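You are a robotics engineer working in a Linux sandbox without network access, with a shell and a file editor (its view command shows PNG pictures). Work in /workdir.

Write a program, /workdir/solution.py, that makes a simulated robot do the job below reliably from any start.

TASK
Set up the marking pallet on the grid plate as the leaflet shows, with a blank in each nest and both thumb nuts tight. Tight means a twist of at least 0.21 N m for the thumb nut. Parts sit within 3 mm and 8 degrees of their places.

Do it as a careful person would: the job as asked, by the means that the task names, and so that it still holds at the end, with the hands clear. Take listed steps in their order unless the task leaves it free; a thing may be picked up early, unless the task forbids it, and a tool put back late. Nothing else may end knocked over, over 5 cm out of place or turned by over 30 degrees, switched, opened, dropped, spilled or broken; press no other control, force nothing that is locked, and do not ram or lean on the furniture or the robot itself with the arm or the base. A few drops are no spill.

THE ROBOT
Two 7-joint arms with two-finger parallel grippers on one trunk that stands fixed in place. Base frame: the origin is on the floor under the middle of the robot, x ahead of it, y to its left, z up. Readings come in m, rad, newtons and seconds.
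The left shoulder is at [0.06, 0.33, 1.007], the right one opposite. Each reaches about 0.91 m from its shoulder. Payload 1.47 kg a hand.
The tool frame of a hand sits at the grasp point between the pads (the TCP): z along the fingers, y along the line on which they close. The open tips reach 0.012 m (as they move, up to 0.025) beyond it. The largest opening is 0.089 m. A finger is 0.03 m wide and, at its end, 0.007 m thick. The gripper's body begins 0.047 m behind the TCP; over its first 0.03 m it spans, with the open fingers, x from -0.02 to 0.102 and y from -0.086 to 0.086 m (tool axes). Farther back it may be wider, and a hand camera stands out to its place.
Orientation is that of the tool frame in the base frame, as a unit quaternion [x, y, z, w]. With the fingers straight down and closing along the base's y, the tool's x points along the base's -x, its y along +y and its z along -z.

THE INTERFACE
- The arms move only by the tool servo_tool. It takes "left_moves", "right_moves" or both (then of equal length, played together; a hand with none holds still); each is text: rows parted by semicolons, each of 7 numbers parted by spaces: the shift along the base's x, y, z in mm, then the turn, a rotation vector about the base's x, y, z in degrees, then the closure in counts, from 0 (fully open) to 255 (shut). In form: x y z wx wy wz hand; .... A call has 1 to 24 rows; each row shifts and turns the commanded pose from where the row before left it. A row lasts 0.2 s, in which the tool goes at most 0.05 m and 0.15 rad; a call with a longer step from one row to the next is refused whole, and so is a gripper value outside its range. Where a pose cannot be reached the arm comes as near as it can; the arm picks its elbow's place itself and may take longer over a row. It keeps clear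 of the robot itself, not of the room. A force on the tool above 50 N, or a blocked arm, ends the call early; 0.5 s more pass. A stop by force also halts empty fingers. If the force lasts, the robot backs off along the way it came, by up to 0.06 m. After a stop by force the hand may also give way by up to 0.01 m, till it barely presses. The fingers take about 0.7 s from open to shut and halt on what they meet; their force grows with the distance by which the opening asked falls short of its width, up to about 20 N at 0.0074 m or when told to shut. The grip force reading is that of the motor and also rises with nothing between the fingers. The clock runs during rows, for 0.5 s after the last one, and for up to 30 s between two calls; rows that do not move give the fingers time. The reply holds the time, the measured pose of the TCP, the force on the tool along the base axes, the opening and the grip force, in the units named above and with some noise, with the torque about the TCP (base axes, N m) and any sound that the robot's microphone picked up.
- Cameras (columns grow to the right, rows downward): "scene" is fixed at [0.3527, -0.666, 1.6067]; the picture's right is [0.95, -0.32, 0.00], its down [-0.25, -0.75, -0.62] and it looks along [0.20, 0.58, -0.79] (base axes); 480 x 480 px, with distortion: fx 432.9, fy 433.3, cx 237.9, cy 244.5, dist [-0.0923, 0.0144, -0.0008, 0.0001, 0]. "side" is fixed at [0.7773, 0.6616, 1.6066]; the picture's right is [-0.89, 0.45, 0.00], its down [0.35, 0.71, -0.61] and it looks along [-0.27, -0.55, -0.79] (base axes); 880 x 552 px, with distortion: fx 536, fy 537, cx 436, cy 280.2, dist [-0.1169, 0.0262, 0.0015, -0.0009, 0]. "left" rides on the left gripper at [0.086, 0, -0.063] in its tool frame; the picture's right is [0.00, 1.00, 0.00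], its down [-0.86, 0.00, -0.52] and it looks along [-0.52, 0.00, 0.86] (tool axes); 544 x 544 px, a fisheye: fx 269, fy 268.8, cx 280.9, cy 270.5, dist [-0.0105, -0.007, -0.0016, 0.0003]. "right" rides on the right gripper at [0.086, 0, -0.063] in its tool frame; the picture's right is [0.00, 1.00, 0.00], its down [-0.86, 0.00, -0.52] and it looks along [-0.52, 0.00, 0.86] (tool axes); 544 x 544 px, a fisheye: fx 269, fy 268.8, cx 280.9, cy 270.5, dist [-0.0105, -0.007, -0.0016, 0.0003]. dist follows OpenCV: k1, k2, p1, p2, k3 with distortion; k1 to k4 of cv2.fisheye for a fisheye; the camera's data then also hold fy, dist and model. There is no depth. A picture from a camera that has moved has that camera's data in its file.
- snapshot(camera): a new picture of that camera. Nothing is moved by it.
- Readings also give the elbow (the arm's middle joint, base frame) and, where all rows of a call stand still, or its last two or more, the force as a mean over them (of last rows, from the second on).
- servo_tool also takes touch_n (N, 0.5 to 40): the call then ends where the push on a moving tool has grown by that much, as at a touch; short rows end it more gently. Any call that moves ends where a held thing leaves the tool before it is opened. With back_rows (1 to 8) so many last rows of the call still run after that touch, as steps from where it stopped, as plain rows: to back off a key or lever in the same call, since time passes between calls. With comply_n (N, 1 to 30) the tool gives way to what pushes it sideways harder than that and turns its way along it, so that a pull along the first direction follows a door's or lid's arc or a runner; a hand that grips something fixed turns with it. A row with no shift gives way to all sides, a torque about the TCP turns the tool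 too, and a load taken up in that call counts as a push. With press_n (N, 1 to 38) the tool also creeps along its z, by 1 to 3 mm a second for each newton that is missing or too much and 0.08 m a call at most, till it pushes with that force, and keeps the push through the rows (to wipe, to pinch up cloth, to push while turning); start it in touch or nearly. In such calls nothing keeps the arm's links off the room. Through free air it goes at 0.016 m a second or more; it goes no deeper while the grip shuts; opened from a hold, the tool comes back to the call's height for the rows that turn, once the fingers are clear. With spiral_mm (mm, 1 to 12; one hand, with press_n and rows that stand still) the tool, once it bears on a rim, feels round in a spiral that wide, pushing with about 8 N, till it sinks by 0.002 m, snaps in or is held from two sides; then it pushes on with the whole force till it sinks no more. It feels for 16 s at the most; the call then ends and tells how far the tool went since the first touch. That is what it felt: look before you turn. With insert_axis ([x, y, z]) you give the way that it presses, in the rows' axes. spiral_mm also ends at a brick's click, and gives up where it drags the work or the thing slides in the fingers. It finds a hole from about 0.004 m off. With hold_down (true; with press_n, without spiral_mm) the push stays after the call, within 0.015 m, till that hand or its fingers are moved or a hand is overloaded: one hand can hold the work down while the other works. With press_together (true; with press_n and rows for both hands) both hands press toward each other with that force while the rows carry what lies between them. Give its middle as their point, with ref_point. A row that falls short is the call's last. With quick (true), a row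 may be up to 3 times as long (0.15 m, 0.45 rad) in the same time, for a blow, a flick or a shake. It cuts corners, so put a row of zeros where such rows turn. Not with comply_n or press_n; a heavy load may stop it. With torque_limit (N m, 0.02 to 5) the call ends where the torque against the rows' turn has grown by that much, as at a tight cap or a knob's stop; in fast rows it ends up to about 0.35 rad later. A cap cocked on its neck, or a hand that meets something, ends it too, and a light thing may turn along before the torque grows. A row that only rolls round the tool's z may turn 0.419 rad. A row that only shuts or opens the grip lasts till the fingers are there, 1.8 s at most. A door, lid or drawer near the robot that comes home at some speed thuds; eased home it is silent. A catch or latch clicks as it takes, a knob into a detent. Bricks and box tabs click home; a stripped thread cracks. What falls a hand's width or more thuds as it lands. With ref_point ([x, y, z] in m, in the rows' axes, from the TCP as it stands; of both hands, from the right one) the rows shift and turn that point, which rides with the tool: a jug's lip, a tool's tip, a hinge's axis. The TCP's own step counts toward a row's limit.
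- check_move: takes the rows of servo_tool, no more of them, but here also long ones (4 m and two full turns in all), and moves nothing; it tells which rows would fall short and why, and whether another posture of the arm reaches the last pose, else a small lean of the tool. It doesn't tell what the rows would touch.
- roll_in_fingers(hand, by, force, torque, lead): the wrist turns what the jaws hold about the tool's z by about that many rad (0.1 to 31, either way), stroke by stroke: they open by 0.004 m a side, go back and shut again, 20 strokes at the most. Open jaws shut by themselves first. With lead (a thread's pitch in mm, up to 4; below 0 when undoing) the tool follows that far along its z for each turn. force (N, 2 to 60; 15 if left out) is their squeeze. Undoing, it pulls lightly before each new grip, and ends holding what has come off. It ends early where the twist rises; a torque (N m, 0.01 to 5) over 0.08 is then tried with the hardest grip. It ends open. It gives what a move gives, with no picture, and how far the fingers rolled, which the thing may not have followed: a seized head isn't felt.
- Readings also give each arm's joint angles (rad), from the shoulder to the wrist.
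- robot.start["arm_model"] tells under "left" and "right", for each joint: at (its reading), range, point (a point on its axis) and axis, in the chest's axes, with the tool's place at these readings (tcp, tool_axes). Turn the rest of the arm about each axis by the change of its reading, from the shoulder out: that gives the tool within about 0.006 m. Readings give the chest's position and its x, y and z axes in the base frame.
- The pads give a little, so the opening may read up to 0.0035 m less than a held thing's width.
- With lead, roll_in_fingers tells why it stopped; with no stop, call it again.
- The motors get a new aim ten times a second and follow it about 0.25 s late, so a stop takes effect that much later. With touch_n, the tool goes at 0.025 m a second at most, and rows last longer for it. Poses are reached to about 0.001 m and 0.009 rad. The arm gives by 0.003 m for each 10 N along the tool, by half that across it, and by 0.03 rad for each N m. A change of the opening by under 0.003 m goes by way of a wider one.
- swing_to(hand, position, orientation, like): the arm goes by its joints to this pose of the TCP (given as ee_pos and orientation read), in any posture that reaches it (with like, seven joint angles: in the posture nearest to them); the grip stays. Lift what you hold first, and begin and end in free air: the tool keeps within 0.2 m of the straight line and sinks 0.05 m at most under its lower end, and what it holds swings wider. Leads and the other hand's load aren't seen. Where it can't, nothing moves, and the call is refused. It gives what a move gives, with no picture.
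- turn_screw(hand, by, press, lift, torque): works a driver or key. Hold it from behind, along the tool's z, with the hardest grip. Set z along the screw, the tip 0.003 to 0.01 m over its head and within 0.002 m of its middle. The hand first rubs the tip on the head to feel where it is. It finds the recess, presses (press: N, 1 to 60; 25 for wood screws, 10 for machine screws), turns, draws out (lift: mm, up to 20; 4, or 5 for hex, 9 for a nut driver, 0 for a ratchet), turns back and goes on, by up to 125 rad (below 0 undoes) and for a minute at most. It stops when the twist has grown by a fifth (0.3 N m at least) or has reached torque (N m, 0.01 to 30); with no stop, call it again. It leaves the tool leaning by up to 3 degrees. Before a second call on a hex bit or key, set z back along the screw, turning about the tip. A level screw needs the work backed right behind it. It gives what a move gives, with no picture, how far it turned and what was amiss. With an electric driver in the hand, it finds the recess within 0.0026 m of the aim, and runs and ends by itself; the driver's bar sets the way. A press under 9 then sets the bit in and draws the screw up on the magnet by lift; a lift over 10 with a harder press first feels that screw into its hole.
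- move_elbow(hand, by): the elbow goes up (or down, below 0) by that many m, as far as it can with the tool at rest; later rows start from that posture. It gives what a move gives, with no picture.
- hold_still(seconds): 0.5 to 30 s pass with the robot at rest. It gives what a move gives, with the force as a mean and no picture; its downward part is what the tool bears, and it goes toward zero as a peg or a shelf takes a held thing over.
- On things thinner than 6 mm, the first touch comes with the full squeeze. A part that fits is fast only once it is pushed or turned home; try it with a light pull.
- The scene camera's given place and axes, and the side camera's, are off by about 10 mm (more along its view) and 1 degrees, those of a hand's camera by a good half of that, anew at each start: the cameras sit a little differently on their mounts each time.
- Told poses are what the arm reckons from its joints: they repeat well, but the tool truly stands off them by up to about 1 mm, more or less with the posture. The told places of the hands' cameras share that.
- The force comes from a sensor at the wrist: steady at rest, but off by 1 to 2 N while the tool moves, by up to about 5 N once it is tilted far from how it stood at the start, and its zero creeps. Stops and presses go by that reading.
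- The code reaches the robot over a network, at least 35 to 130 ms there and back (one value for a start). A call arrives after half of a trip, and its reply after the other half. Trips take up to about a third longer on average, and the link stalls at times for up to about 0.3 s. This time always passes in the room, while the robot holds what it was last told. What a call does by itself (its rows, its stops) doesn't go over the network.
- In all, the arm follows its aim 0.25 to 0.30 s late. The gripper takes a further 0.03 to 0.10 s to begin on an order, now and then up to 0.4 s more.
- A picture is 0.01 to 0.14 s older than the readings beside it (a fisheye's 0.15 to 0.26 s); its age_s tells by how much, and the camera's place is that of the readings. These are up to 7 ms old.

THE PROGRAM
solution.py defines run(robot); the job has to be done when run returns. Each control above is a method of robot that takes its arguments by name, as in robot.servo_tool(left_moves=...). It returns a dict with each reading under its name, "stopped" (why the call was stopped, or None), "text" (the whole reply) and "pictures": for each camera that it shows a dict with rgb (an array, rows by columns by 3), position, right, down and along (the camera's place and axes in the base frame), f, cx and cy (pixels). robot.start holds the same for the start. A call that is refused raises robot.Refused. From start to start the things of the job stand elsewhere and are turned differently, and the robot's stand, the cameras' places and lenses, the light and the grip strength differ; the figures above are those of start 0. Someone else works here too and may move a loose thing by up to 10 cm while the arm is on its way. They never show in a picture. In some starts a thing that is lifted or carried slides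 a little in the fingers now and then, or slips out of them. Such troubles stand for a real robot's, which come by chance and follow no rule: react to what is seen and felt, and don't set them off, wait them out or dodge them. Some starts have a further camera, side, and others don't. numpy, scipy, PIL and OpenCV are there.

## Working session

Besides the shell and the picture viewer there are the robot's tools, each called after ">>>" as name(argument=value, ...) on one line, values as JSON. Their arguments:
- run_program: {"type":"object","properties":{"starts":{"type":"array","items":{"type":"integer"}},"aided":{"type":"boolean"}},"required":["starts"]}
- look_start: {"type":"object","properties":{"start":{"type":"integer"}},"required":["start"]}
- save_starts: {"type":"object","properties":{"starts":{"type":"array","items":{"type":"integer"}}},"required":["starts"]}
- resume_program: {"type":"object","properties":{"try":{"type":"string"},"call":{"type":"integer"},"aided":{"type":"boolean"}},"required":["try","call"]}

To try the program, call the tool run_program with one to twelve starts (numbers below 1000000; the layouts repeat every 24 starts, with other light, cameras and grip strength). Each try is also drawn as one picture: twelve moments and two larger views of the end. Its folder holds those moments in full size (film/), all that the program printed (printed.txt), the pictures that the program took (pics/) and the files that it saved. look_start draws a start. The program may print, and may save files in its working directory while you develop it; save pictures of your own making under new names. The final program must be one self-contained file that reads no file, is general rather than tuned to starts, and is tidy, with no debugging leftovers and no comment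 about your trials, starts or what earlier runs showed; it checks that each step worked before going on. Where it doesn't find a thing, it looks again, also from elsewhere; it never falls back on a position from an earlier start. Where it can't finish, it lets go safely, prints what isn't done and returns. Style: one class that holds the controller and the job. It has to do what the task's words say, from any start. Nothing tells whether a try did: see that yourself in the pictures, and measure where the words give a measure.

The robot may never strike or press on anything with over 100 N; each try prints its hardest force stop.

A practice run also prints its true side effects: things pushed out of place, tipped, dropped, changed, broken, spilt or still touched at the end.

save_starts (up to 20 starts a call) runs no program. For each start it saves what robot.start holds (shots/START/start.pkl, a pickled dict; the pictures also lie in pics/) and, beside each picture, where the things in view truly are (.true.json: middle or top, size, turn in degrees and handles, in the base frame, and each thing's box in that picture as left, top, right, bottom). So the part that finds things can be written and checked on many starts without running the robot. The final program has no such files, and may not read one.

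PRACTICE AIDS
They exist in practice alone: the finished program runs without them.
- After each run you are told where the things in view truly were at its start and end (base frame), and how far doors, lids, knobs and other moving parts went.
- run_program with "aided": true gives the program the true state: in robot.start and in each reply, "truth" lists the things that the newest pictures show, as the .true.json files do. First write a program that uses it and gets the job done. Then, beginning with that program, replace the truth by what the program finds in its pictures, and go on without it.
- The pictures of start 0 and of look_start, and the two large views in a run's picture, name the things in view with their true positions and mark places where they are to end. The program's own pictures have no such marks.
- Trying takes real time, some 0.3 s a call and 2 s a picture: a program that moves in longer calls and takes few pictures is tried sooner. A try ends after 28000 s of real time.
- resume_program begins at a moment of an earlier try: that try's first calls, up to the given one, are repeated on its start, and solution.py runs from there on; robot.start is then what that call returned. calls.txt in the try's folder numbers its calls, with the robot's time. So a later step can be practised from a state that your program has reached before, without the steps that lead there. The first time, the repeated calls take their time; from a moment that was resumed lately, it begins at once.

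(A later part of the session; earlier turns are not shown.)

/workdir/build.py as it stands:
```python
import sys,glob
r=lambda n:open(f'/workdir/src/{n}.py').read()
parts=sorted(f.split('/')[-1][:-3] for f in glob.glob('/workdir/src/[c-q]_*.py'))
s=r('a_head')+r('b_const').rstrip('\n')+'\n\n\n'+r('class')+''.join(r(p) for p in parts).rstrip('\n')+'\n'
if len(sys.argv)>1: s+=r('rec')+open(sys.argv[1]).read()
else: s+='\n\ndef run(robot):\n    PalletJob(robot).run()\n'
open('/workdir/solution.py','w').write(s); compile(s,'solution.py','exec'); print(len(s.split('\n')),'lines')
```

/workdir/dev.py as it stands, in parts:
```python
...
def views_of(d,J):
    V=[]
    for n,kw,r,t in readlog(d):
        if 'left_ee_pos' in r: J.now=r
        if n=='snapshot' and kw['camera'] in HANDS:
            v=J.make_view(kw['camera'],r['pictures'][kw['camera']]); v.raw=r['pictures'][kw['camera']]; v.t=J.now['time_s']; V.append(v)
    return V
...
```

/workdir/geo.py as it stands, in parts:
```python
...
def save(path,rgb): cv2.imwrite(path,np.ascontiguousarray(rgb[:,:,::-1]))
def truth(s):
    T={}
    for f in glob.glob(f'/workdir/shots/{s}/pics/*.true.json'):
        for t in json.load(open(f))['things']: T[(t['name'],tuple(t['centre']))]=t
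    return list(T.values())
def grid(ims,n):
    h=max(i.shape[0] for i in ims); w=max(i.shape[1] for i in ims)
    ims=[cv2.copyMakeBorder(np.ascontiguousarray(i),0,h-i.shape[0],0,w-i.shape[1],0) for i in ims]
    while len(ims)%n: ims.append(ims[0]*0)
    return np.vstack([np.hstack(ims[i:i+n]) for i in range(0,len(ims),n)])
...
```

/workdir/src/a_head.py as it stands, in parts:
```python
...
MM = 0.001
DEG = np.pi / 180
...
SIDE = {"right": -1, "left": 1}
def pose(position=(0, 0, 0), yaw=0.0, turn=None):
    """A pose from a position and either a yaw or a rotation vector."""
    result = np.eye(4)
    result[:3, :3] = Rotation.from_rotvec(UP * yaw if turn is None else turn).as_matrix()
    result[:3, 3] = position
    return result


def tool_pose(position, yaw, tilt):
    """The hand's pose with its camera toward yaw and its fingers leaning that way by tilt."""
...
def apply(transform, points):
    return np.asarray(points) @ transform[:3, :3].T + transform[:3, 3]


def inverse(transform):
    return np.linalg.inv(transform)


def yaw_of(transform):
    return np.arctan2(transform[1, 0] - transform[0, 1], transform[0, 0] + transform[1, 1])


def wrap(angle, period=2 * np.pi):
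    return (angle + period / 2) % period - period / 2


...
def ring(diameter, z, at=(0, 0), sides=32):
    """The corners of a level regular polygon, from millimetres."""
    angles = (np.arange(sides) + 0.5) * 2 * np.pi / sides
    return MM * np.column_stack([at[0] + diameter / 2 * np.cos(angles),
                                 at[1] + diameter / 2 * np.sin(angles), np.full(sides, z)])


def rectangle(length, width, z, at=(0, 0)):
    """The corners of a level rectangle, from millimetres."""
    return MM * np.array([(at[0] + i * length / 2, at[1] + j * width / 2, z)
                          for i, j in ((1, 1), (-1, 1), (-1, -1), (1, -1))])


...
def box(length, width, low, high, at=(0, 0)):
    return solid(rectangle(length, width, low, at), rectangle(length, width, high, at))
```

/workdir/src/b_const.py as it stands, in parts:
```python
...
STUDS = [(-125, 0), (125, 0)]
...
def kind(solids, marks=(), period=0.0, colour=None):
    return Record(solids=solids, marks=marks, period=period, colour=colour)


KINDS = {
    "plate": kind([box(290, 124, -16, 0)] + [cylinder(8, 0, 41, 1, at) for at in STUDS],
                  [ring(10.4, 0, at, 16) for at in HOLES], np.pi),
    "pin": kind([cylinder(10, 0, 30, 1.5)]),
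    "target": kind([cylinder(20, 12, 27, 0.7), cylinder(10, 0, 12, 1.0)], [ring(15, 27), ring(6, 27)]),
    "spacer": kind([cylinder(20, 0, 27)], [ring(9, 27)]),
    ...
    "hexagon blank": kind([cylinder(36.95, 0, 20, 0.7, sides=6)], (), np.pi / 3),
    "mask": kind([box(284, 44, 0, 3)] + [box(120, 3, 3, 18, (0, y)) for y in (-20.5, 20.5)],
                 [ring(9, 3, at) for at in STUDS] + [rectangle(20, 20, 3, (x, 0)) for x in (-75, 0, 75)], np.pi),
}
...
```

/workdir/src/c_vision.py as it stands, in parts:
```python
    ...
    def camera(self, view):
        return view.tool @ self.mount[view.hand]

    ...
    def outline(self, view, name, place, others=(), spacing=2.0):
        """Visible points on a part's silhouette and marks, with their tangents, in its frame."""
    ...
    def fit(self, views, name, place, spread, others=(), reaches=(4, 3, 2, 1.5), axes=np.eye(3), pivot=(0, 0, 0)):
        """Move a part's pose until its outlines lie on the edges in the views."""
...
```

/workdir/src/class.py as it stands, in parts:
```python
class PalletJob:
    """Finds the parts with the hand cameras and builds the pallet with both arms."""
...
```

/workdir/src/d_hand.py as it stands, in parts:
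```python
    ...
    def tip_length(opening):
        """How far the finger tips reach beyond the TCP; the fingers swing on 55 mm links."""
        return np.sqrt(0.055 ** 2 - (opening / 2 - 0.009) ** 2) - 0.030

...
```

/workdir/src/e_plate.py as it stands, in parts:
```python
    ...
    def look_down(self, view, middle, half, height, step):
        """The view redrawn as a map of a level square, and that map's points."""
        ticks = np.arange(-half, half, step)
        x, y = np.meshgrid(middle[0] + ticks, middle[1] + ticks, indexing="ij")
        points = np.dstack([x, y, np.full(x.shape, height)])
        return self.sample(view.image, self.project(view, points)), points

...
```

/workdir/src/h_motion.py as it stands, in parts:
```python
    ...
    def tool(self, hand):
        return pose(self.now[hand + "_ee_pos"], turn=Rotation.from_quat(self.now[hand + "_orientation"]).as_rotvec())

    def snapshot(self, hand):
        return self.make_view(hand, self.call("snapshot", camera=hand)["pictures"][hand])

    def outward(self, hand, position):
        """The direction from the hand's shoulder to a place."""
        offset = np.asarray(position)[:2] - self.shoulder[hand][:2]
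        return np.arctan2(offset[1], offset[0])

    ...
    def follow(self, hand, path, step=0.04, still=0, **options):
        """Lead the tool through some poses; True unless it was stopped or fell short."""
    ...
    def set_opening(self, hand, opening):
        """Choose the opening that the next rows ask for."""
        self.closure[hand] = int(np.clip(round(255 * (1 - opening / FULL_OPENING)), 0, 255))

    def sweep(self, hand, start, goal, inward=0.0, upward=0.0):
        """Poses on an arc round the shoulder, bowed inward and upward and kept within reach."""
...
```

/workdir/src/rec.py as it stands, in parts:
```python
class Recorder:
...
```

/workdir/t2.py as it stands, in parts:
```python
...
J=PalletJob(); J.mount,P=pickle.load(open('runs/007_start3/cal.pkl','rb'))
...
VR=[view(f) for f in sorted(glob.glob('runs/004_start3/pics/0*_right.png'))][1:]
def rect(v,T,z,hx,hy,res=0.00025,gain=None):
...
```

View /workdir/v/a.png

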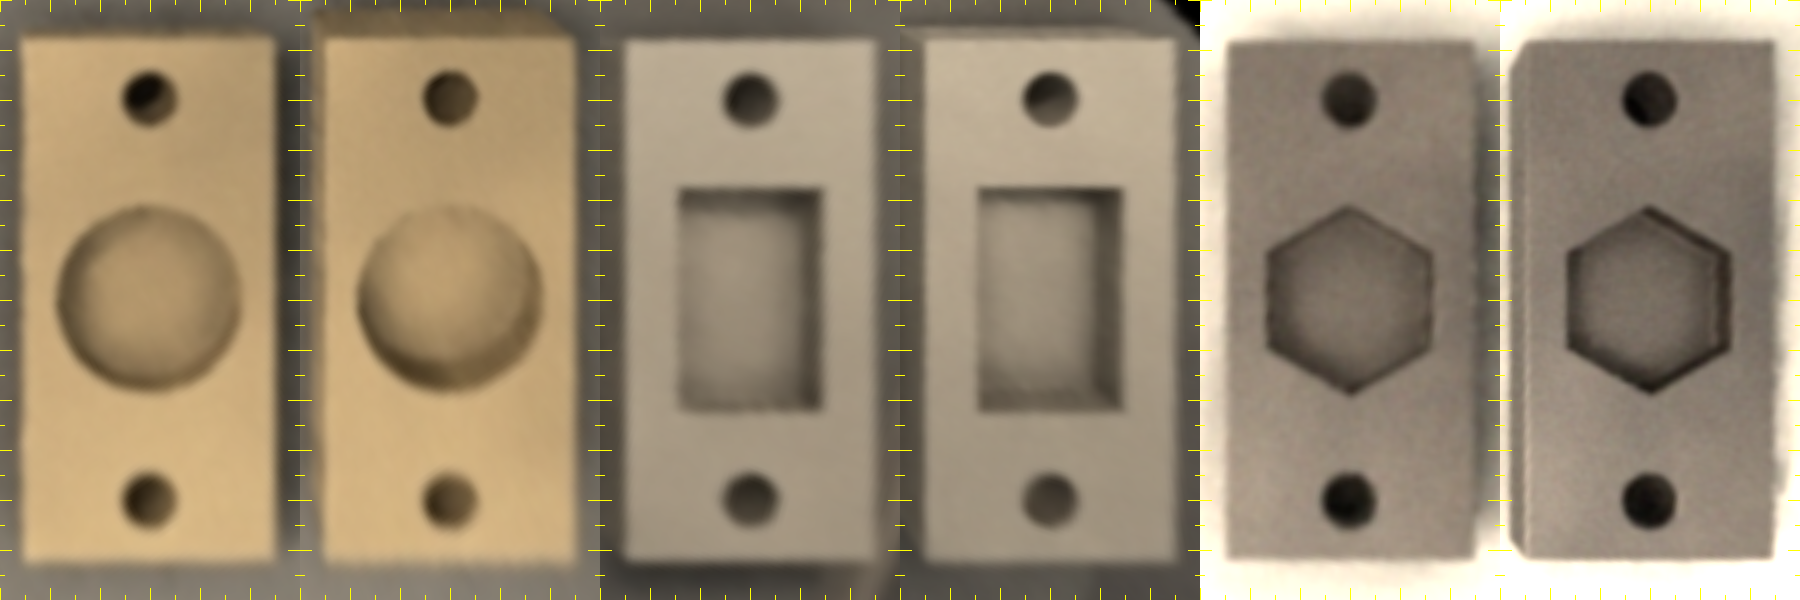

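```bash
cd /workdir && cat > t3.py <<'E'
from t2 import *
T={t['name']:pose([*t['centre'][:2],0.74],t['yaw']*DEG) for t in truth(3)}
M=T['marking mask']
V=views_of('runs/007_start3',J)
sc=[]
for v in VR+V:
    l=J.outline(v,'mask',M); sc.append(len(l.points))
print(sc)
ims=[]
for i in np.argsort(sc)[::-1][:4]:
    v=(VR+V)[i]
    f=J.fit([v],'mask',M,[.003,.003,.002,0,0,.03]); print(i,f.change*1000,f.support,apply(inverse(M),J.camera(v)[:3,3]))
    ims.append(rect(v,f.pose,.004,.15,.035,0.0002,gain=1.3))
save('v/a.png',grid(ims,1))
E
python3 t3.py
```

```text
[0, 0, 0, 118, 645, 607, 598, 13, 0, 0, 0, 514, 746, 918, 503, 106, 0, 237, 457, 3, 0, 237, 534, 503, 254, 251, 554, 591, 238, 415]
13 [ 0.06 -0.46  1.73  0.    0.   -2.59] 0.5382457537024173 [ 0.01 -0.09  0.15]
12 [ 0.38 -0.24  3.15  0.    0.   -8.25] 0.7511951506023693 [ 0.01 -0.04  0.21]
4 [ 1.58  0.4   3.33  0.    0.   -5.76] 0.6329421546864216 [0.   0.12 0.23]
5 [ 0.1   0.89 -0.92  0.    0.   21.71] 0.5176739422496103 [0.06 0.11 0.18]
```

View /workdir/v/a.png

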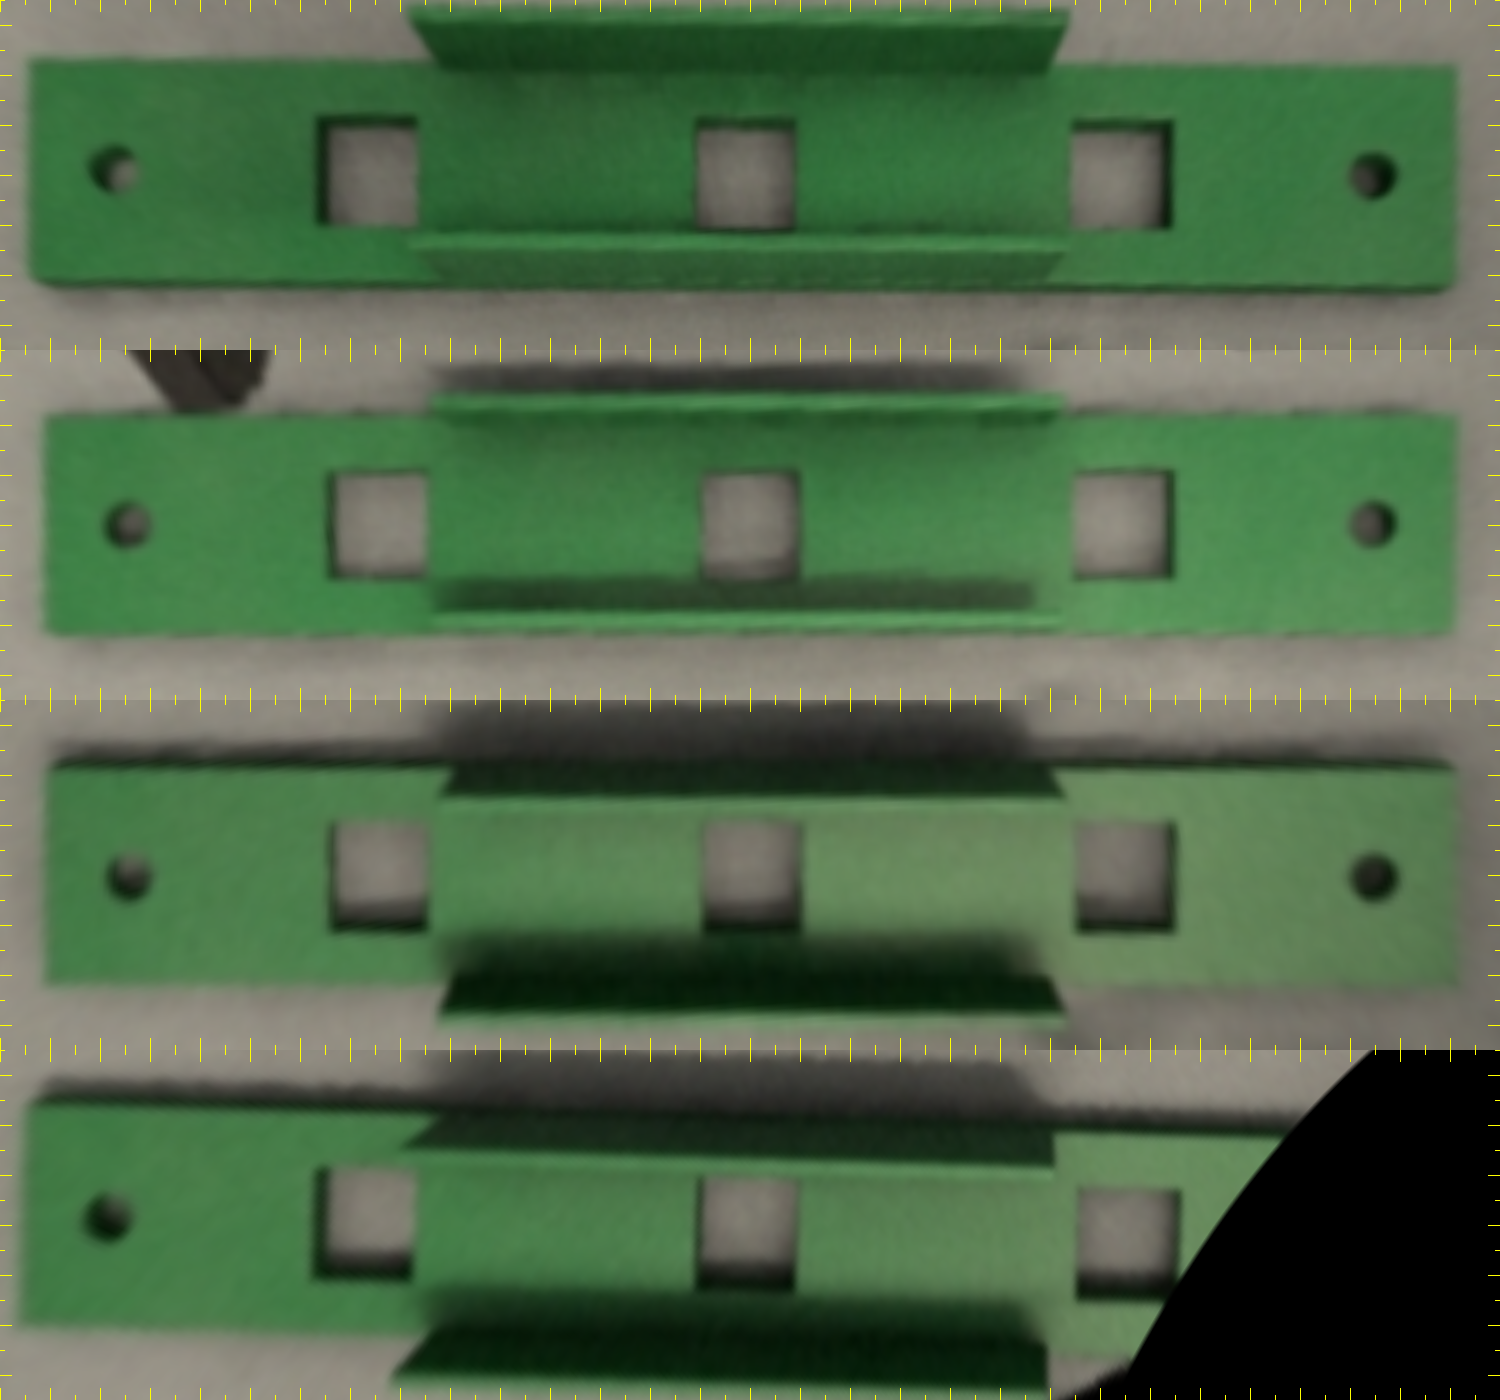

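```bash
cd /workdir && cat > t3.py <<'E'
from t2 import *
import dev
T={t['name']:pose([*t['centre'][:2],0.74],t['yaw']*DEG) for t in truth(3)}
M=T['marking mask']
V=views_of('runs/007_start3',J)
vs=[(VR+V)[i] for i in (13,12,4,5,6)]
for th in (4,5,6,7):
  for rib in (3,4):
    KINDS['mask']=kind([box(284, 44, 0, th)] + [box(120, rib, th, 18, (0, y)) for y in (-22+rib/2, 22-rib/2)],
                 [ring(9, th, at) for at in STUDS] + [rectangle(20, 22, th, (x, 0)) for x in (-75, 0, 75)], np.pi)
    F=[J.fit([v],'mask',M,[.003,.003,.002,0.02,0.02,.03]) for v in vs]
    print(th,rib,np.array([f.support for f in F]),np.array([f.change[2]*1000 for f in F]))
ims=[]
for v in V[:4]:
    im,pts=J.look_down(v,(0.5,-0.2),0.32,0.75,0.0016)
    ims.append(np.clip(im[::1,::1].transpose(0,1,2)*1.3,0,255).astype(np.uint8)[::-1,::-1])
save('v/a.png',grid(ims,4))
E
python3 t3.py
```

```text
4 3 [0.78 0.81 0.66 0.63 0.59] [ 0.4   2.22  1.18 -0.59 -1.4 ]
4 4 [0.65 0.78 0.66 0.58 0.58] [-1.26  2.85  2.18 -3.1  -2.01]
5 3 [0.82 0.83 0.64 0.67 0.64] [1.37 1.38 1.31 0.31 1.03]
5 4 [0.71 0.78 0.65 0.67 0.69] [-0.77  2.1   1.12 -1.26  0.74]
6 3 [0.76 0.83 0.65 0.71 0.69] [ 0.53  0.57  0.58  0.77 -0.21]
6 4 [0.67 0.77 0.66 0.69 0.71] [-0.78  1.25  0.06 -0.43 -0.33]
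7 3 [0.66 0.82 0.67 0.72 0.8 ] [-0.5  -0.25 -0.49  0.33 -1.11]
7 4 [0.64 0.74 0.66 0.72 0.7 ] [-1.11 -0.01 -0.98 -1.77 -1.29]
```

View /workdir/v/a.png

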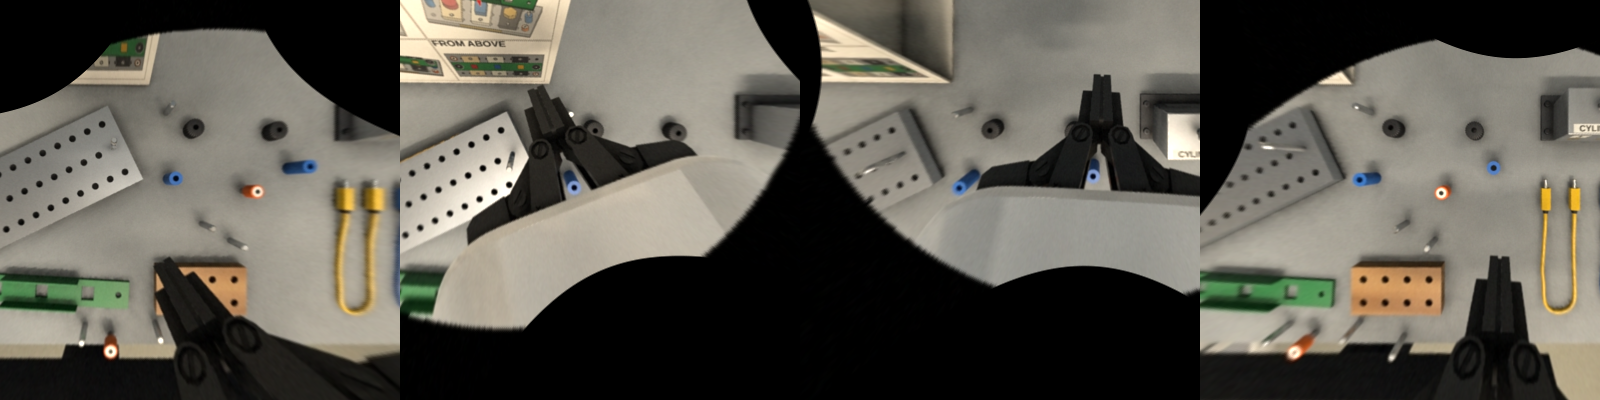

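```bash
cd /workdir && python3 - <<'E'
s=open('src/b_const.py').read()
s=s.replace("box(284, 44, 0, 3)] + [box(120, 3, 3, 18","box(284, 44, 0, 6)] + [box(120, 3, 6, 18").replace("ring(9, 3, at) for at in STUDS] + [rectangle(20, 20, 3,","ring(9, 6, at) for at in STUDS] + [rectangle(20, 22, 6,")
open('src/b_const.py','w').write(s)
E
cat > x/common.py <<'E'

import pickle
np.set_printoptions(suppress=True,precision=2,linewidth=170)
class X(PalletJob):
    def go(J,h,T,still=2):
        ok=J.follow(h,J.sweep(h,J.tool(h),T),still=still)
        if not ok: print('SHORT',h,T[:3,3],J.tool(h)[:3,3],J.now['stopped'])
    def say(J,h,tag):
        n=J.now; print(f"{tag:14s} t{n['time_s']:.1f} p{np.array(n[h+'_ee_pos'])*1000} F{np.array(n[h+'_wrist_force'])} M{np.array(n[h+'_wrist_torque'])} o{n[h+'_opening']*1000:.1f} g{n[h+'_grip_force']} {n['stopped'] or ''}",'|'.join(l for l in n['text'].split('\n') if not l.startswith(('left_','right_','time_s','chest')))[:300])
    def park(J,h): J.go(h,tool_pose([0.42,SIDE[h]*0.56,0.98],J.outward(h,[0.42,SIDE[h]*0.56]),0))
    def yaw_for(J,h,xy,want,period):
        o=J.outward(h,xy); return o+wrap(want-o,period)
    def pick(J,h,name,T,tip,width,yaw=None,offset=(0,0)):
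        yaw=J.outward(h,T[:2,3]) if yaw is None else yaw
        J.set_opening(h,width+0.016)
        out=np.array([np.cos(yaw),np.sin(yaw),0])
        J.go(h,tool_pose([*(T[:3,3]-0.03*out)[:2],0.86],yaw,0),0)
        J.go(h,tool_pose([*(T[:3,3]-0.03*out)[:2],0.82],yaw,0))
        v=J.snapshot(h); f=J.fit([v],name,T,[.004,.004,0,0,0,.05 if KINDS[name].period else 0],reaches=(8,6,4,3,2,1.5))
        print(name,'fit',f.change*1000,round(f.support,2)); yaw+=f.change[5]; T=f.pose
        G=tool_pose(apply(T,[*offset,tip+J.tip_length(width)]),yaw,0)
        J.follow(h,[pose([0,0,.035])@G,G],step=0.02,still=1); J.say(h,'down')
        J.closure[h]=255; J.follow(h,[],still=4); J.say(h,'shut'); held=inverse(J.tool(h))@T; held[1,3]=0
        J.follow(h,[pose([0,0,.09])@G],step=0.02,still=3); J.say(h,'lifted'); J.snapshot(h)
        return held
    def over(J,h,name,held,local,gap):
        goal=J.P@local
        if not KINDS[name].period: 
            goal=goal@pose(yaw=J.want-np.arctan2((goal@inverse(held))[1,0],(goal@inverse(held))[0,0])); local=inverse(J.P)@goal
        T=goal@inverse(held); J.go(h,pose([0,0,0.89-T[2,3]])@T,0); J.go(h,pose([0,0,gap+0.01])@T)
        v=J.snapshot(h); inhand=Record(kind=name,pose=v.tool@held)
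        f=J.fit([v],'plate',J.P,[.002,.002,.001,0,0,.01],J.placed+[inhand]); print('plate',f.change*1000,round(f.support,2),f.count)
        g=J.fit([v],name,v.tool@held,[.002,.001,0,0,0.05,0],axes=v.tool[:3,:3]); print('held',g.change*1000,round(g.support,2),g.count)
        T=f.pose@local@inverse(held); J.follow(h,[pose([0,0,gap])@T],still=3); J.say(h,'over')
        J.placed.append(Record(kind=name,pose=J.P@local))
        return T
    def push(J,h,T,extra=0.006,touch=6):
        J.follow(h,[pose([0,0,-extra])@T],step=0.002,touch_n=touch); J.say(h,'touch'); print('   above goal',(J.tool(h)[:3,3]-T[:3,3])*1000)
        J.follow(h,[],still=4,press_n=12); J.say(h,'press');print('   above goal',(J.tool(h)[:3,3]-T[:3,3])*1000)
    def leave(J,h,width):
        J.set_opening(h,width+0.007); J.follow(h,[],still=3); J.say(h,'opened')
        T=J.tool(h); J.follow(h,[pose([0,0,0.03])@T],step=0.01); J.say(h,'left'); J.follow(h,[pose([0,0,0.88-T[2,3]])@T],still=1)
E
cat x/common.py > x/e1.py; python3 - >> x/e1.py <<'E'
import pickle,numpy as np
from geo import *
M,P=pickle.load(open('runs/007_start3/cal.pkl','rb'))
print('MOUNT={'+','.join(f'"{h}":np.array({np.round(M[h],6).tolist()})' for h in M)+'}')
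print('TR=',[(t['name'],t['centre'][:2],t['yaw']) for t in truth(3)])
E
cat >> x/e1.py <<'E'
def T0(n): return [pose([*c,0.74],y*DEG) for m,c,y in TR if m==n]
def run(robot):
    J=X(Recorder(robot)); J.mount=MOUNT; J.P=pose([0.524,0.05,0.76],116*DEG); J.placed=[]
    J.park('left'); h='right'
    for T,(x,y) in zip(T0('locating pin'),[(x,y) for x in (-75,0,75) for y in (-40,40)]):
        held=J.pick(h,'pin',T,0.019,0.010); J.want=J.outward(h,J.P[:2,3])
        G=J.over(h,'pin',held,pose([x*MM,y*MM,-0.012]),0.016); J.push(h,G); J.leave(h,0.010)
    J.snapshot(h)
    for xy,x in (((.535,-.158),-125),((.551,-.349),125)):
        held=J.pick(h,'spacer',pose([*xy,.74]),0.010,0.020)
        G=J.over(h,'spacer',held,pose([x*MM,0,0]),0.045); J.push(h,G); J.leave(h,0.020)
    for T,(x,y) in zip(T0('camera target'),((-125,40),(125,-40))):
        held=J.pick(h,'target',T,0.015,0.020); J.want=J.yaw_for(h,J.P[:2,3],yaw_of(J.P)+np.pi/2,np.pi)
        G=J.over(h,'target',held,pose([x*MM,y*MM,-0.012]),0.016); J.push(h,G); J.leave(h,0.020)
    J.snapshot(h); J.park(h)
E
python3 build.py x/e1.py
```

```text
526 lines
```

>>> run_program(starts=[3])

```text
start 3: the program ran to its end; ended at 263 s after 166 calls; force stops 0; side effects: none; picture: runs/008_start3/film.png
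truly, at the start (base frame, m): grid plate middle [0.524, 0.05, 0.771], turned 116.0 degrees; locating pin middle [0.459, -0.208, 0.755], turned 26.0 degrees; locating pin middle [0.297, -0.132, 0.755], turned 36.0 degrees; locating pin middle [0.274, -0.204, 0.755], turned -158.0 degrees; locating pin middle [0.641, -0.149, 0.755], turned 10.0 degrees; locating pin middle [0.432, -0.254, 0.755], turned -134.0 degrees; locating pin middle [0.293, -0.017, 0.755], turned -54.0 degrees; camera target middle [0.513, -0.275, 0.753], turned -26.0 degrees; camera target middle [0.278, -0.059, 0.753], turned -49.0 degrees; round nest middle [0.588, 0.359, 0.747], turned 58.0 degrees; cylinder cap middle [0.304, 0.393, 0.75], turned -68.0 degrees; oblong nest middle [0.493, 0.502, 0.747], turned 113.0 degrees; spool cover middle [0.719, 0.389, 0.75], turned -156.0 degrees; hexagon nest middle [0.387, 0.471, 0.747], turned 9.0 degrees; gland blank middle [0.477, 0.368, 0.75], turned 152.0 degrees; marking mask middle [0.351, 0.053, 0.749], turned -93.0 degrees
truly, at the end (base frame, m): grid plate middle [0.524, 0.05, 0.771], turned 116.0 degrees; locating pin middle [0.593, 0.0, 0.761], turned 48.0 degrees; locating pin middle [0.521, -0.035, 0.761], turned 35.0 degrees; locating pin middle [0.56, 0.067, 0.761], turned -149.0 degrees; locating pin middle [0.488, 0.032, 0.761], turned 31.0 degrees; locating pin middle [0.527, 0.135, 0.761], turned -107.0 degrees; locating pin middle [0.455, 0.1, 0.761], turned -67.0 degrees; camera target middle [0.543, -0.08, 0.76], turned -6.0 degrees; camera target middle [0.506, 0.18, 0.76], turned -74.0 degrees; round nest middle [0.588, 0.359, 0.747], turned 58.0 degrees; cylinder cap middle [0.304, 0.393, 0.75], turned -68.0 degrees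; oblong nest middle [0.493, 0.502, 0.747], turned 113.0 degrees; spool cover middle [0.719, 0.389, 0.75], turned -156.0 degrees; hexagon nest middle [0.387, 0.471, 0.747], turned 9.0 degrees; gland blank middle [0.477, 0.368, 0.75], turned 152.0 degrees; marking mask middle [0.351, 0.053, 0.749], turned -93.0 degrees
0 p[542.5 -79.6 799. ] F[-0.6 -0.6  0.3] M[ 0.05 -0.01  0.  ] o20.0 g20.1 stopped in row 7 (right hand): the force on the tool changed by as much as was asked; the commanded pose now lies on the row's line, as far along as the tool got right joints allow a turn about the tool's z of: [3.665, -3.665]|stopped in row 7 (right hand): the force on the tool changed by as much as was asked; the commanded pose now lies on the row's line, as far along as the tool got
   above goal [-0.27  0.16  8.53]
press          t222.4 p[542.6 -79.8 791.1] F[ 1.   1.1 -1.6] M[ 0.05 -0.2   0.  ] o20.0 g19.5  right joints allow a turn about the tool's z of: [3.665, -3.665]
   above goal [-0.17 -0.04  0.63]
opened         t223.9 p[542.8 -80.1 792.5] F[-0.1 -0.5  0. ] M[ 0.06 -0.02  0.01] o26.8 g0.0  right joints allow a turn about the tool's z of: [3.665, -3.665]
left           t225.3 p[543.2 -80.  822.3] F[ 0.  -0.2  0.2] M[0.02 0.   0.  ] o26.8 g0.0  right joints allow a turn about the tool's z of: [3.665, -3.142]
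target fit [ 0.08 -0.2   0.    0.    0.    0.  ] 0.82
down           t232.3 p[278.4 -59.9 779.1] F[-0.4 -0.2  0. ] M[ 0.03 -0.06  0.  ] o35.6 g0.1  right joints allow a turn about the tool's z of: [2.967, -2.967]
shut           t234.0 p[278.4 -59.9 779.2] F[-0.4 -0.3  0. ] M[ 0.03 -0.05  0.  ] o19.6 g19.6  right joints allow a turn about the tool's z of: [2.967, -2.967]
lifted         t236.2 p[277.7 -58.4 870.5] F[ 0.   0.  -0.3] M[0.01 0.01 0.  ] o19.6 g19.7  right joints allow a turn about the tool's z of: [3.142, -3.84]
plate [-0.75 -0.47  1.37  0.    0.   -2.88] 0.82 497
held [-0.82  0.04  0.    0.    3.41  0.  ] 0.63 125
over           t243.9 p[504.2 179.1 804.9] F[ 0.1 -0.4 -0.4] M[0.05 0.   0.01] o19.6 g19.8  right joints allow a turn about the tool's z of: [2.967, -3.665]
touch          t247.0 p[504.8 179.5 786.5] F[-0.8 -0.2  5.3] M[0.02 0.02 0.  ] o19.6 g19.7  right joints allow a turn about the tool's z of: [2.967, -3.665]
   above goal [ 0.38  0.08 -2.07]
press          t248.4 p[504.9 179.7 786.3] F[-3.2 -2.9 11. ] M[-0.06  0.11  0.  ] o19.6 g19.4  right joints allow a turn about the tool's z of: [2.967, -3.665]
   above goal [ 0.48  0.28 -2.27]
opened         t250.3 p[504.8 179.5 786.4] F[-0.1 -0.3 -0.1] M[ 0.03 -0.01  0.  ] o26.8 g0.1  right joints allow a turn about the tool's z of: [2.967, -3.665]
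left           t251.7 p[504.2 178.9 808.4] F[-0.3 -0.3 -0.1] M[ 0.04 -0.04  0.  ] o26.8 g0.1  right joints allow a turn about the tool's z of: [2.967, -3.665]
```

```bash
cd /workdir && sed -e 's/right joints allow.*//' -e 's/stopped in row \([0-9]*\).*as was asked.*/TOUCH\1/' runs/008_start3/printed.txt | grep -v -e '^down' -e '^left' -e '^lifted' -e '^opened'| cut -c1-130
```

```text
pin fit [0.75 0.01 0.   0.   0.   0.  ] 0.72
shut           t17.5 p[ 459.6 -208.2  783.8] F[ 0.  -0.4  0.5] M[0.05 0.01 0.01] o9.9 g19.6  
plate [ 0.1   0.12  1.82  0.    0.   -6.54] 0.8 889
held [-0.85 -0.13  0.    0.   37.1   0.  ] 0.96 22
over           t25.3 p[593.1   0.6 809.9] F[-0.1 -0.2 -0.3] M[ 0.03 -0.01  0.  ] o9.9 g19.5  
touch          t28.4 p[592.3  -0.1 789.9] F[0.4 0.2 0.6] M[ 0.   -0.07  0.  ] o9.9 g20.4 TOUCH12
   above goal [-0.14  0.23 -3.72]
press          t29.9 p[593.3   0.6 789.3] F[-3.3 -1.  10.9] M[-0.01  0.04  0.  ] o9.9 g19.4  
   above goal [ 0.86  0.93 -4.32]
pin fit [0.71 0.59 0.   0.   0.   0.  ] 0.69
shut           t42.3 p[ 298.  -131.2  784.1] F[0.  0.1 0. ] M[-0.01  0.03  0.  ] o9.9 g19.7  
plate [ 0.67  0.19  2.34  0.    0.   -3.04] 0.94 1186
held [-1.19 -0.01  0.    0.   25.59  0.  ] 0.97 22
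over           t49.9 p[521.6 -34.6 810.2] F[-0.1 -0.2 -0.3] M[ 0.02 -0.01  0.  ] o9.9 g19.6  
touch          t53.0 p[521.3 -34.  790.2] F[ 0.3 -0.6  0.6] M[0.09 0.01 0.  ] o9.9 g19.9 TOUCH11
   above goal [-0.22  0.38 -4.24]
press          t54.4 p[522.6 -33.2 788.1] F[-3.5 -1.4 10.2] M[0.04 0.07 0.03] o9.9 g20.0  
   above goal [ 1.08  1.18 -6.34]
pin fit [0.72 0.22 0.   0.   0.   0.  ] 0.57
shut           t66.7 p[ 275.2 -203.8  783.9] F[-0.4 -0.2 -0.2] M[ 0.03 -0.05  0.01] o9.9 g20.1  
plate [ 0.24  0.42  2.55  0.    0.   -6.8 ] 0.79 899
held [-1.41 -0.18  0.    0.   24.26  0.  ] 0.96 23
over           t75.5 p[560.6  67.6 810.5] F[-0.6 -0.2 -0.5] M[ 0.03 -0.08  0.01] o9.9 g19.5  
touch          t78.5 p[561.   67.9 790.4] F[-1.  -0.4  3.1] M[-0.03  0.03  0.  ] o9.9 g19.7  
   above goal [ 0.35 -0.03 -4.05]
press          t80.0 p[561.5  68.5 788.9] F[-3.9 -2.6 10.7] M[-0.06  0.04  0.  ] o9.9 g20.0  
   above goal [ 0.85  0.57 -5.55]
pin fit [0.01 0.37 0.   0.   0.   0.  ] 0.55
shut           t91.6 p[ 641.  -148.8  783.7] F[-0.3 -0.5  0.2] M[ 0.06 -0.03  0.  ] o9.9 g19.8  
plate [ 0.65  0.4   2.23  0.    0.   -2.7 ] 0.89 1371
held [-0.89  0.18  0.    0.   36.3   0.  ] 0.98 19
over           t99.5 p[488.6  32.7 809.7] F[-0.2 -0.4 -0.3] M[ 0.05 -0.03  0.  ] o9.9 g20.2  
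touch          t101.5 p[489.2  33.  802.6] F[-0.4 -0.4 -0.1] M[ 0.05 -0.06  0.  ] o9.9 g19.6 TOUCH7
   above goal [0.48 0.22 8.67]
press          t102.9 p[488.9  32.7 789.3] F[-3.5 -3.   7.7] M[-0.03  0.04  0.01] o9.9 g19.6  
   above goal [ 0.18 -0.08 -4.63]
pin fit [0.53 0.06 0.   0.   0.   0.  ] 0.74
shut           t115.0 p[ 433.1 -254.2  784.9] F[-0.4  0.   0.2] M[-0.02 -0.05  0.  ] o9.9 g20.1  
plate [-0.43 -0.23  2.15  0.    0.   -4.08] 0.8 765
held [-1.59 -0.03  0.    0.   29.56  0.  ] 0.93 22
over           t123.6 p[527.7 135.3 810.8] F[-0.2 -0.2 -0.4] M[ 0.02 -0.04  0.  ] o9.9 g19.5  
touch          t126.5 p[527.8 135.1 791.2] F[ 0.6 -0.2  3.1] M[ 0.02 -0.05 -0.01] o9.9 g19.7  
   above goal [ 0.24  0.29 -3.85]
press          t127.9 p[528.8 136.1 790.1] F[-1.6 -1.8 10.9] M[0.02 0.   0.01] o9.9 g19.8  
   above goal [ 1.24  1.29 -4.95]
pin fit [0.85 0.71 0.   0.   0.   0.  ] 0.62
shut           t140.0 p[294.1 -16.  783.5] F[ 0.  -0.5 -0.1] M[0.06 0.01 0.01] o9.9 g19.3  
plate [ 0.5   0.35  2.2   0.    0.   -2.84] 0.92 1084
held [-1.84 -0.07  0.    0.   34.88  0.  ] 0.98 22
over           t147.8 p[456.2 100.9 809.4] F[-0.2  0.   0. ] M[ 0.   -0.03  0.01] o9.9 g20.4  
touch          t149.8 p[456.3 101.1 801.6] F[-0.2 -0.3 -0.1] M[ 0.04 -0.03  0.  ] o9.9 g20.0 TOUCH7
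   above goal [0.36 0.23 7.9 ]
press          t151.5 p[456.8 101.9 788.6] F[-3.6 -3.9 10.6] M[-0.07  0.09 -0.01] o9.9 g20.2  
   above goal [ 0.86  1.03 -5.1 ]
spacer fit [2.54 0.66 0.   0.   0.   0.  ] 0.26
shut           t163.6 p[ 537.1 -157.2  775.3] F[-0.1 -0.3  0.4] M[ 0.05 -0.01  0.  ] o19.6 g19.7  
plate [ 0.81  0.19  2.01  0.    0.   -4.47] 0.9 842
held [0.31 0.18 0.   0.   7.88 0.  ] 0.39 77
over           t170.5 p[578.6 -62.1 842.5] F[-0.5 -0.6  0. ] M[ 0.09 -0.06  0.01] o19.6 g20.0  
touch          t172.5 p[579.6 -61.8 836.8] F[-0.5 -0.1  0.2] M[ 0.03 -0.08  0.  ] o19.6 g20.2 TOUCH7
   above goal [ 0.69  0.96 39.5 ]
press          t174.0 p[579.7 -61.8 824.5] F[1.9 0.6 1.2] M[ 0.11 -0.07  0.  ] o19.1 g19.7  
   above goal [ 0.79  0.96 27.2 ]
spacer fit [-1.23 -2.33  0.    0.    0.    0.  ] 0.85
shut           t185.5 p[ 549.8 -351.4  774.4] F[-0.2 -0.1  0.2] M[ 0.   -0.03  0.  ] o19.6 g20.3  
plate [ 0.26 -0.1   2.1   0.    0.   -2.28] 0.82 726
held [-0.15  0.13  0.    0.   54.68  0.  ] 0.68 74
over           t194.9 p[469.9 163.2 841.5] F[-0.1 -0.7  0. ] M[0.08 0.   0.  ] o19.6 g19.6  
touch          t196.8 p[470.3 162.8 835.1] F[ 0.  -0.3 -0.1] M[0.03 0.   0.  ] o19.1 g19.9 TOUCH7
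   above goal [ 0.73  0.19 38.6 ]
press          t198.3 p[469.7 163.  822.2] F[-2.6 -2.7  4.3] M[ 0.04 -0.04  0.  ] o18.5 g20.3  
   above goal [ 0.13  0.39 25.7 ]
target fit [-0.08  0.6   0.    0.    0.    0.  ] 0.83
shut           t211.4 p[ 512.4 -273.9  780.3] F[-0.2 -0.5  0. ] M[ 0.08 -0.03  0.  ] o20.0 g19.4  
plate [ 0.9   0.32  2.17  0.    0.   -4.07] 0.94 865
held [-1.15  0.18  0.    0.    1.81  0.  ] 0.7 124
over           t219.0 p[542.5 -80.1 806.7] F[-0.2 -0.4 -0.1] M[ 0.04 -0.03 -0.01] o20.0 g19.8  
touch          t221.0 p[542.5 -79.6 799. ] F[-0.6 -0.6  0.3] M[ 0.05 -0.01  0.  ] o20.0 g20.1 TOUCH7
   above goal [-0.27  0.16  8.53]
press          t222.4 p[542.6 -79.8 791.1] F[ 1.   1.1 -1.6] M[ 0.05 -0.2   0.  ] o20.0 g19.5  
   above goal [-0.17 -0.04  0.63]
target fit [ 0.08 -0.2   0.    0.    0.    0.  ] 0.82
shut           t234.0 p[278.4 -59.9 779.2] F[-0.4 -0.3  0. ] M[ 0.03 -0.05  0.  ] o19.6 g19.6  
plate [-0.75 -0.47  1.37  0.    0.   -2.88] 0.82 497
held [-0.82  0.04  0.    0.    3.41  0.  ] 0.63 125
over           t243.9 p[504.2 179.1 804.9] F[ 0.1 -0.4 -0.4] M[0.05 0.   0.01] o19.6 g19.8  
touch          t247.0 p[504.8 179.5 786.5] F[-0.8 -0.2  5.3] M[0.02 0.02 0.  ] o19.6 g19.7  
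   above goal [ 0.38  0.08 -2.07]
press          t248.4 p[504.9 179.7 786.3] F[-3.2 -2.9 11. ] M[-0.06  0.11  0.  ] o19.6 g19.4  
   above goal [ 0.48  0.28 -2.27]
```

```bash
cd /workdir && ls runs/008_start3/film runs/008_start3/pics | tr '\n' ' '; cat > t4.py <<'E'
from dev import *
J=PalletJob(); V=views_of('runs/008_start3',J); print(len(V))
idx=[0,1,2,19,20,21,24,27,31]
ims=[np.clip(V[i].image*1.3,0,255).astype(np.uint8)[20:500,40:520] for i in idx]
save('v/a.png',grid(ims,3))
E
python3 t4.py
```

```text
runs/008_start3/film: 00_0s.png 01_20s.png 02_37s.png 03_54s.png 04_76s.png 05_94s.png 06_117s.png 07_138s.png 08_164s.png 09_192s.png 10_225s.png 11_263s.png  runs/008_start3/pics: 000_left.json 000_left.png 000_right.json 000_right.png 000_scene.json 000_scene.png 000_side.json 000_side.png 007_right.json 007_right.png 012_right.json 012_right.png 015_right.json 015_right.png 027_right.json 027_right.png 032_right.json 032_right.png 036_right.json 036_right.png 047_right.json 047_right.png 052_right.json 052_right.png 055_right.json 055_right.png 067_right.json 067_right.png 072_right.json 072_right.png 075_right.json 075_right.png 087_right.json 087_right.png 092_right.json 092_right.png 095_right.json 095_right.png 106_right.json 106_right.png 111_right.json 111_right.png 115_right.json 115_right.png 123_right.json 123_right.png 126_right.json 126_right.png 131_right.json 131_right.png 134_right.json 134_right.png 145_right.json 145_right.png 149_right.json 149_right.png 153_right.json 153_right.png 163_right.json 163_right.png 168_right.json 168_right.png 171_right.json 171_right.png 181_right.json 181_right.png 185_right.json 185_right.png 189_right.json 189_right.png 197_right.json 197_right.png 32
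```

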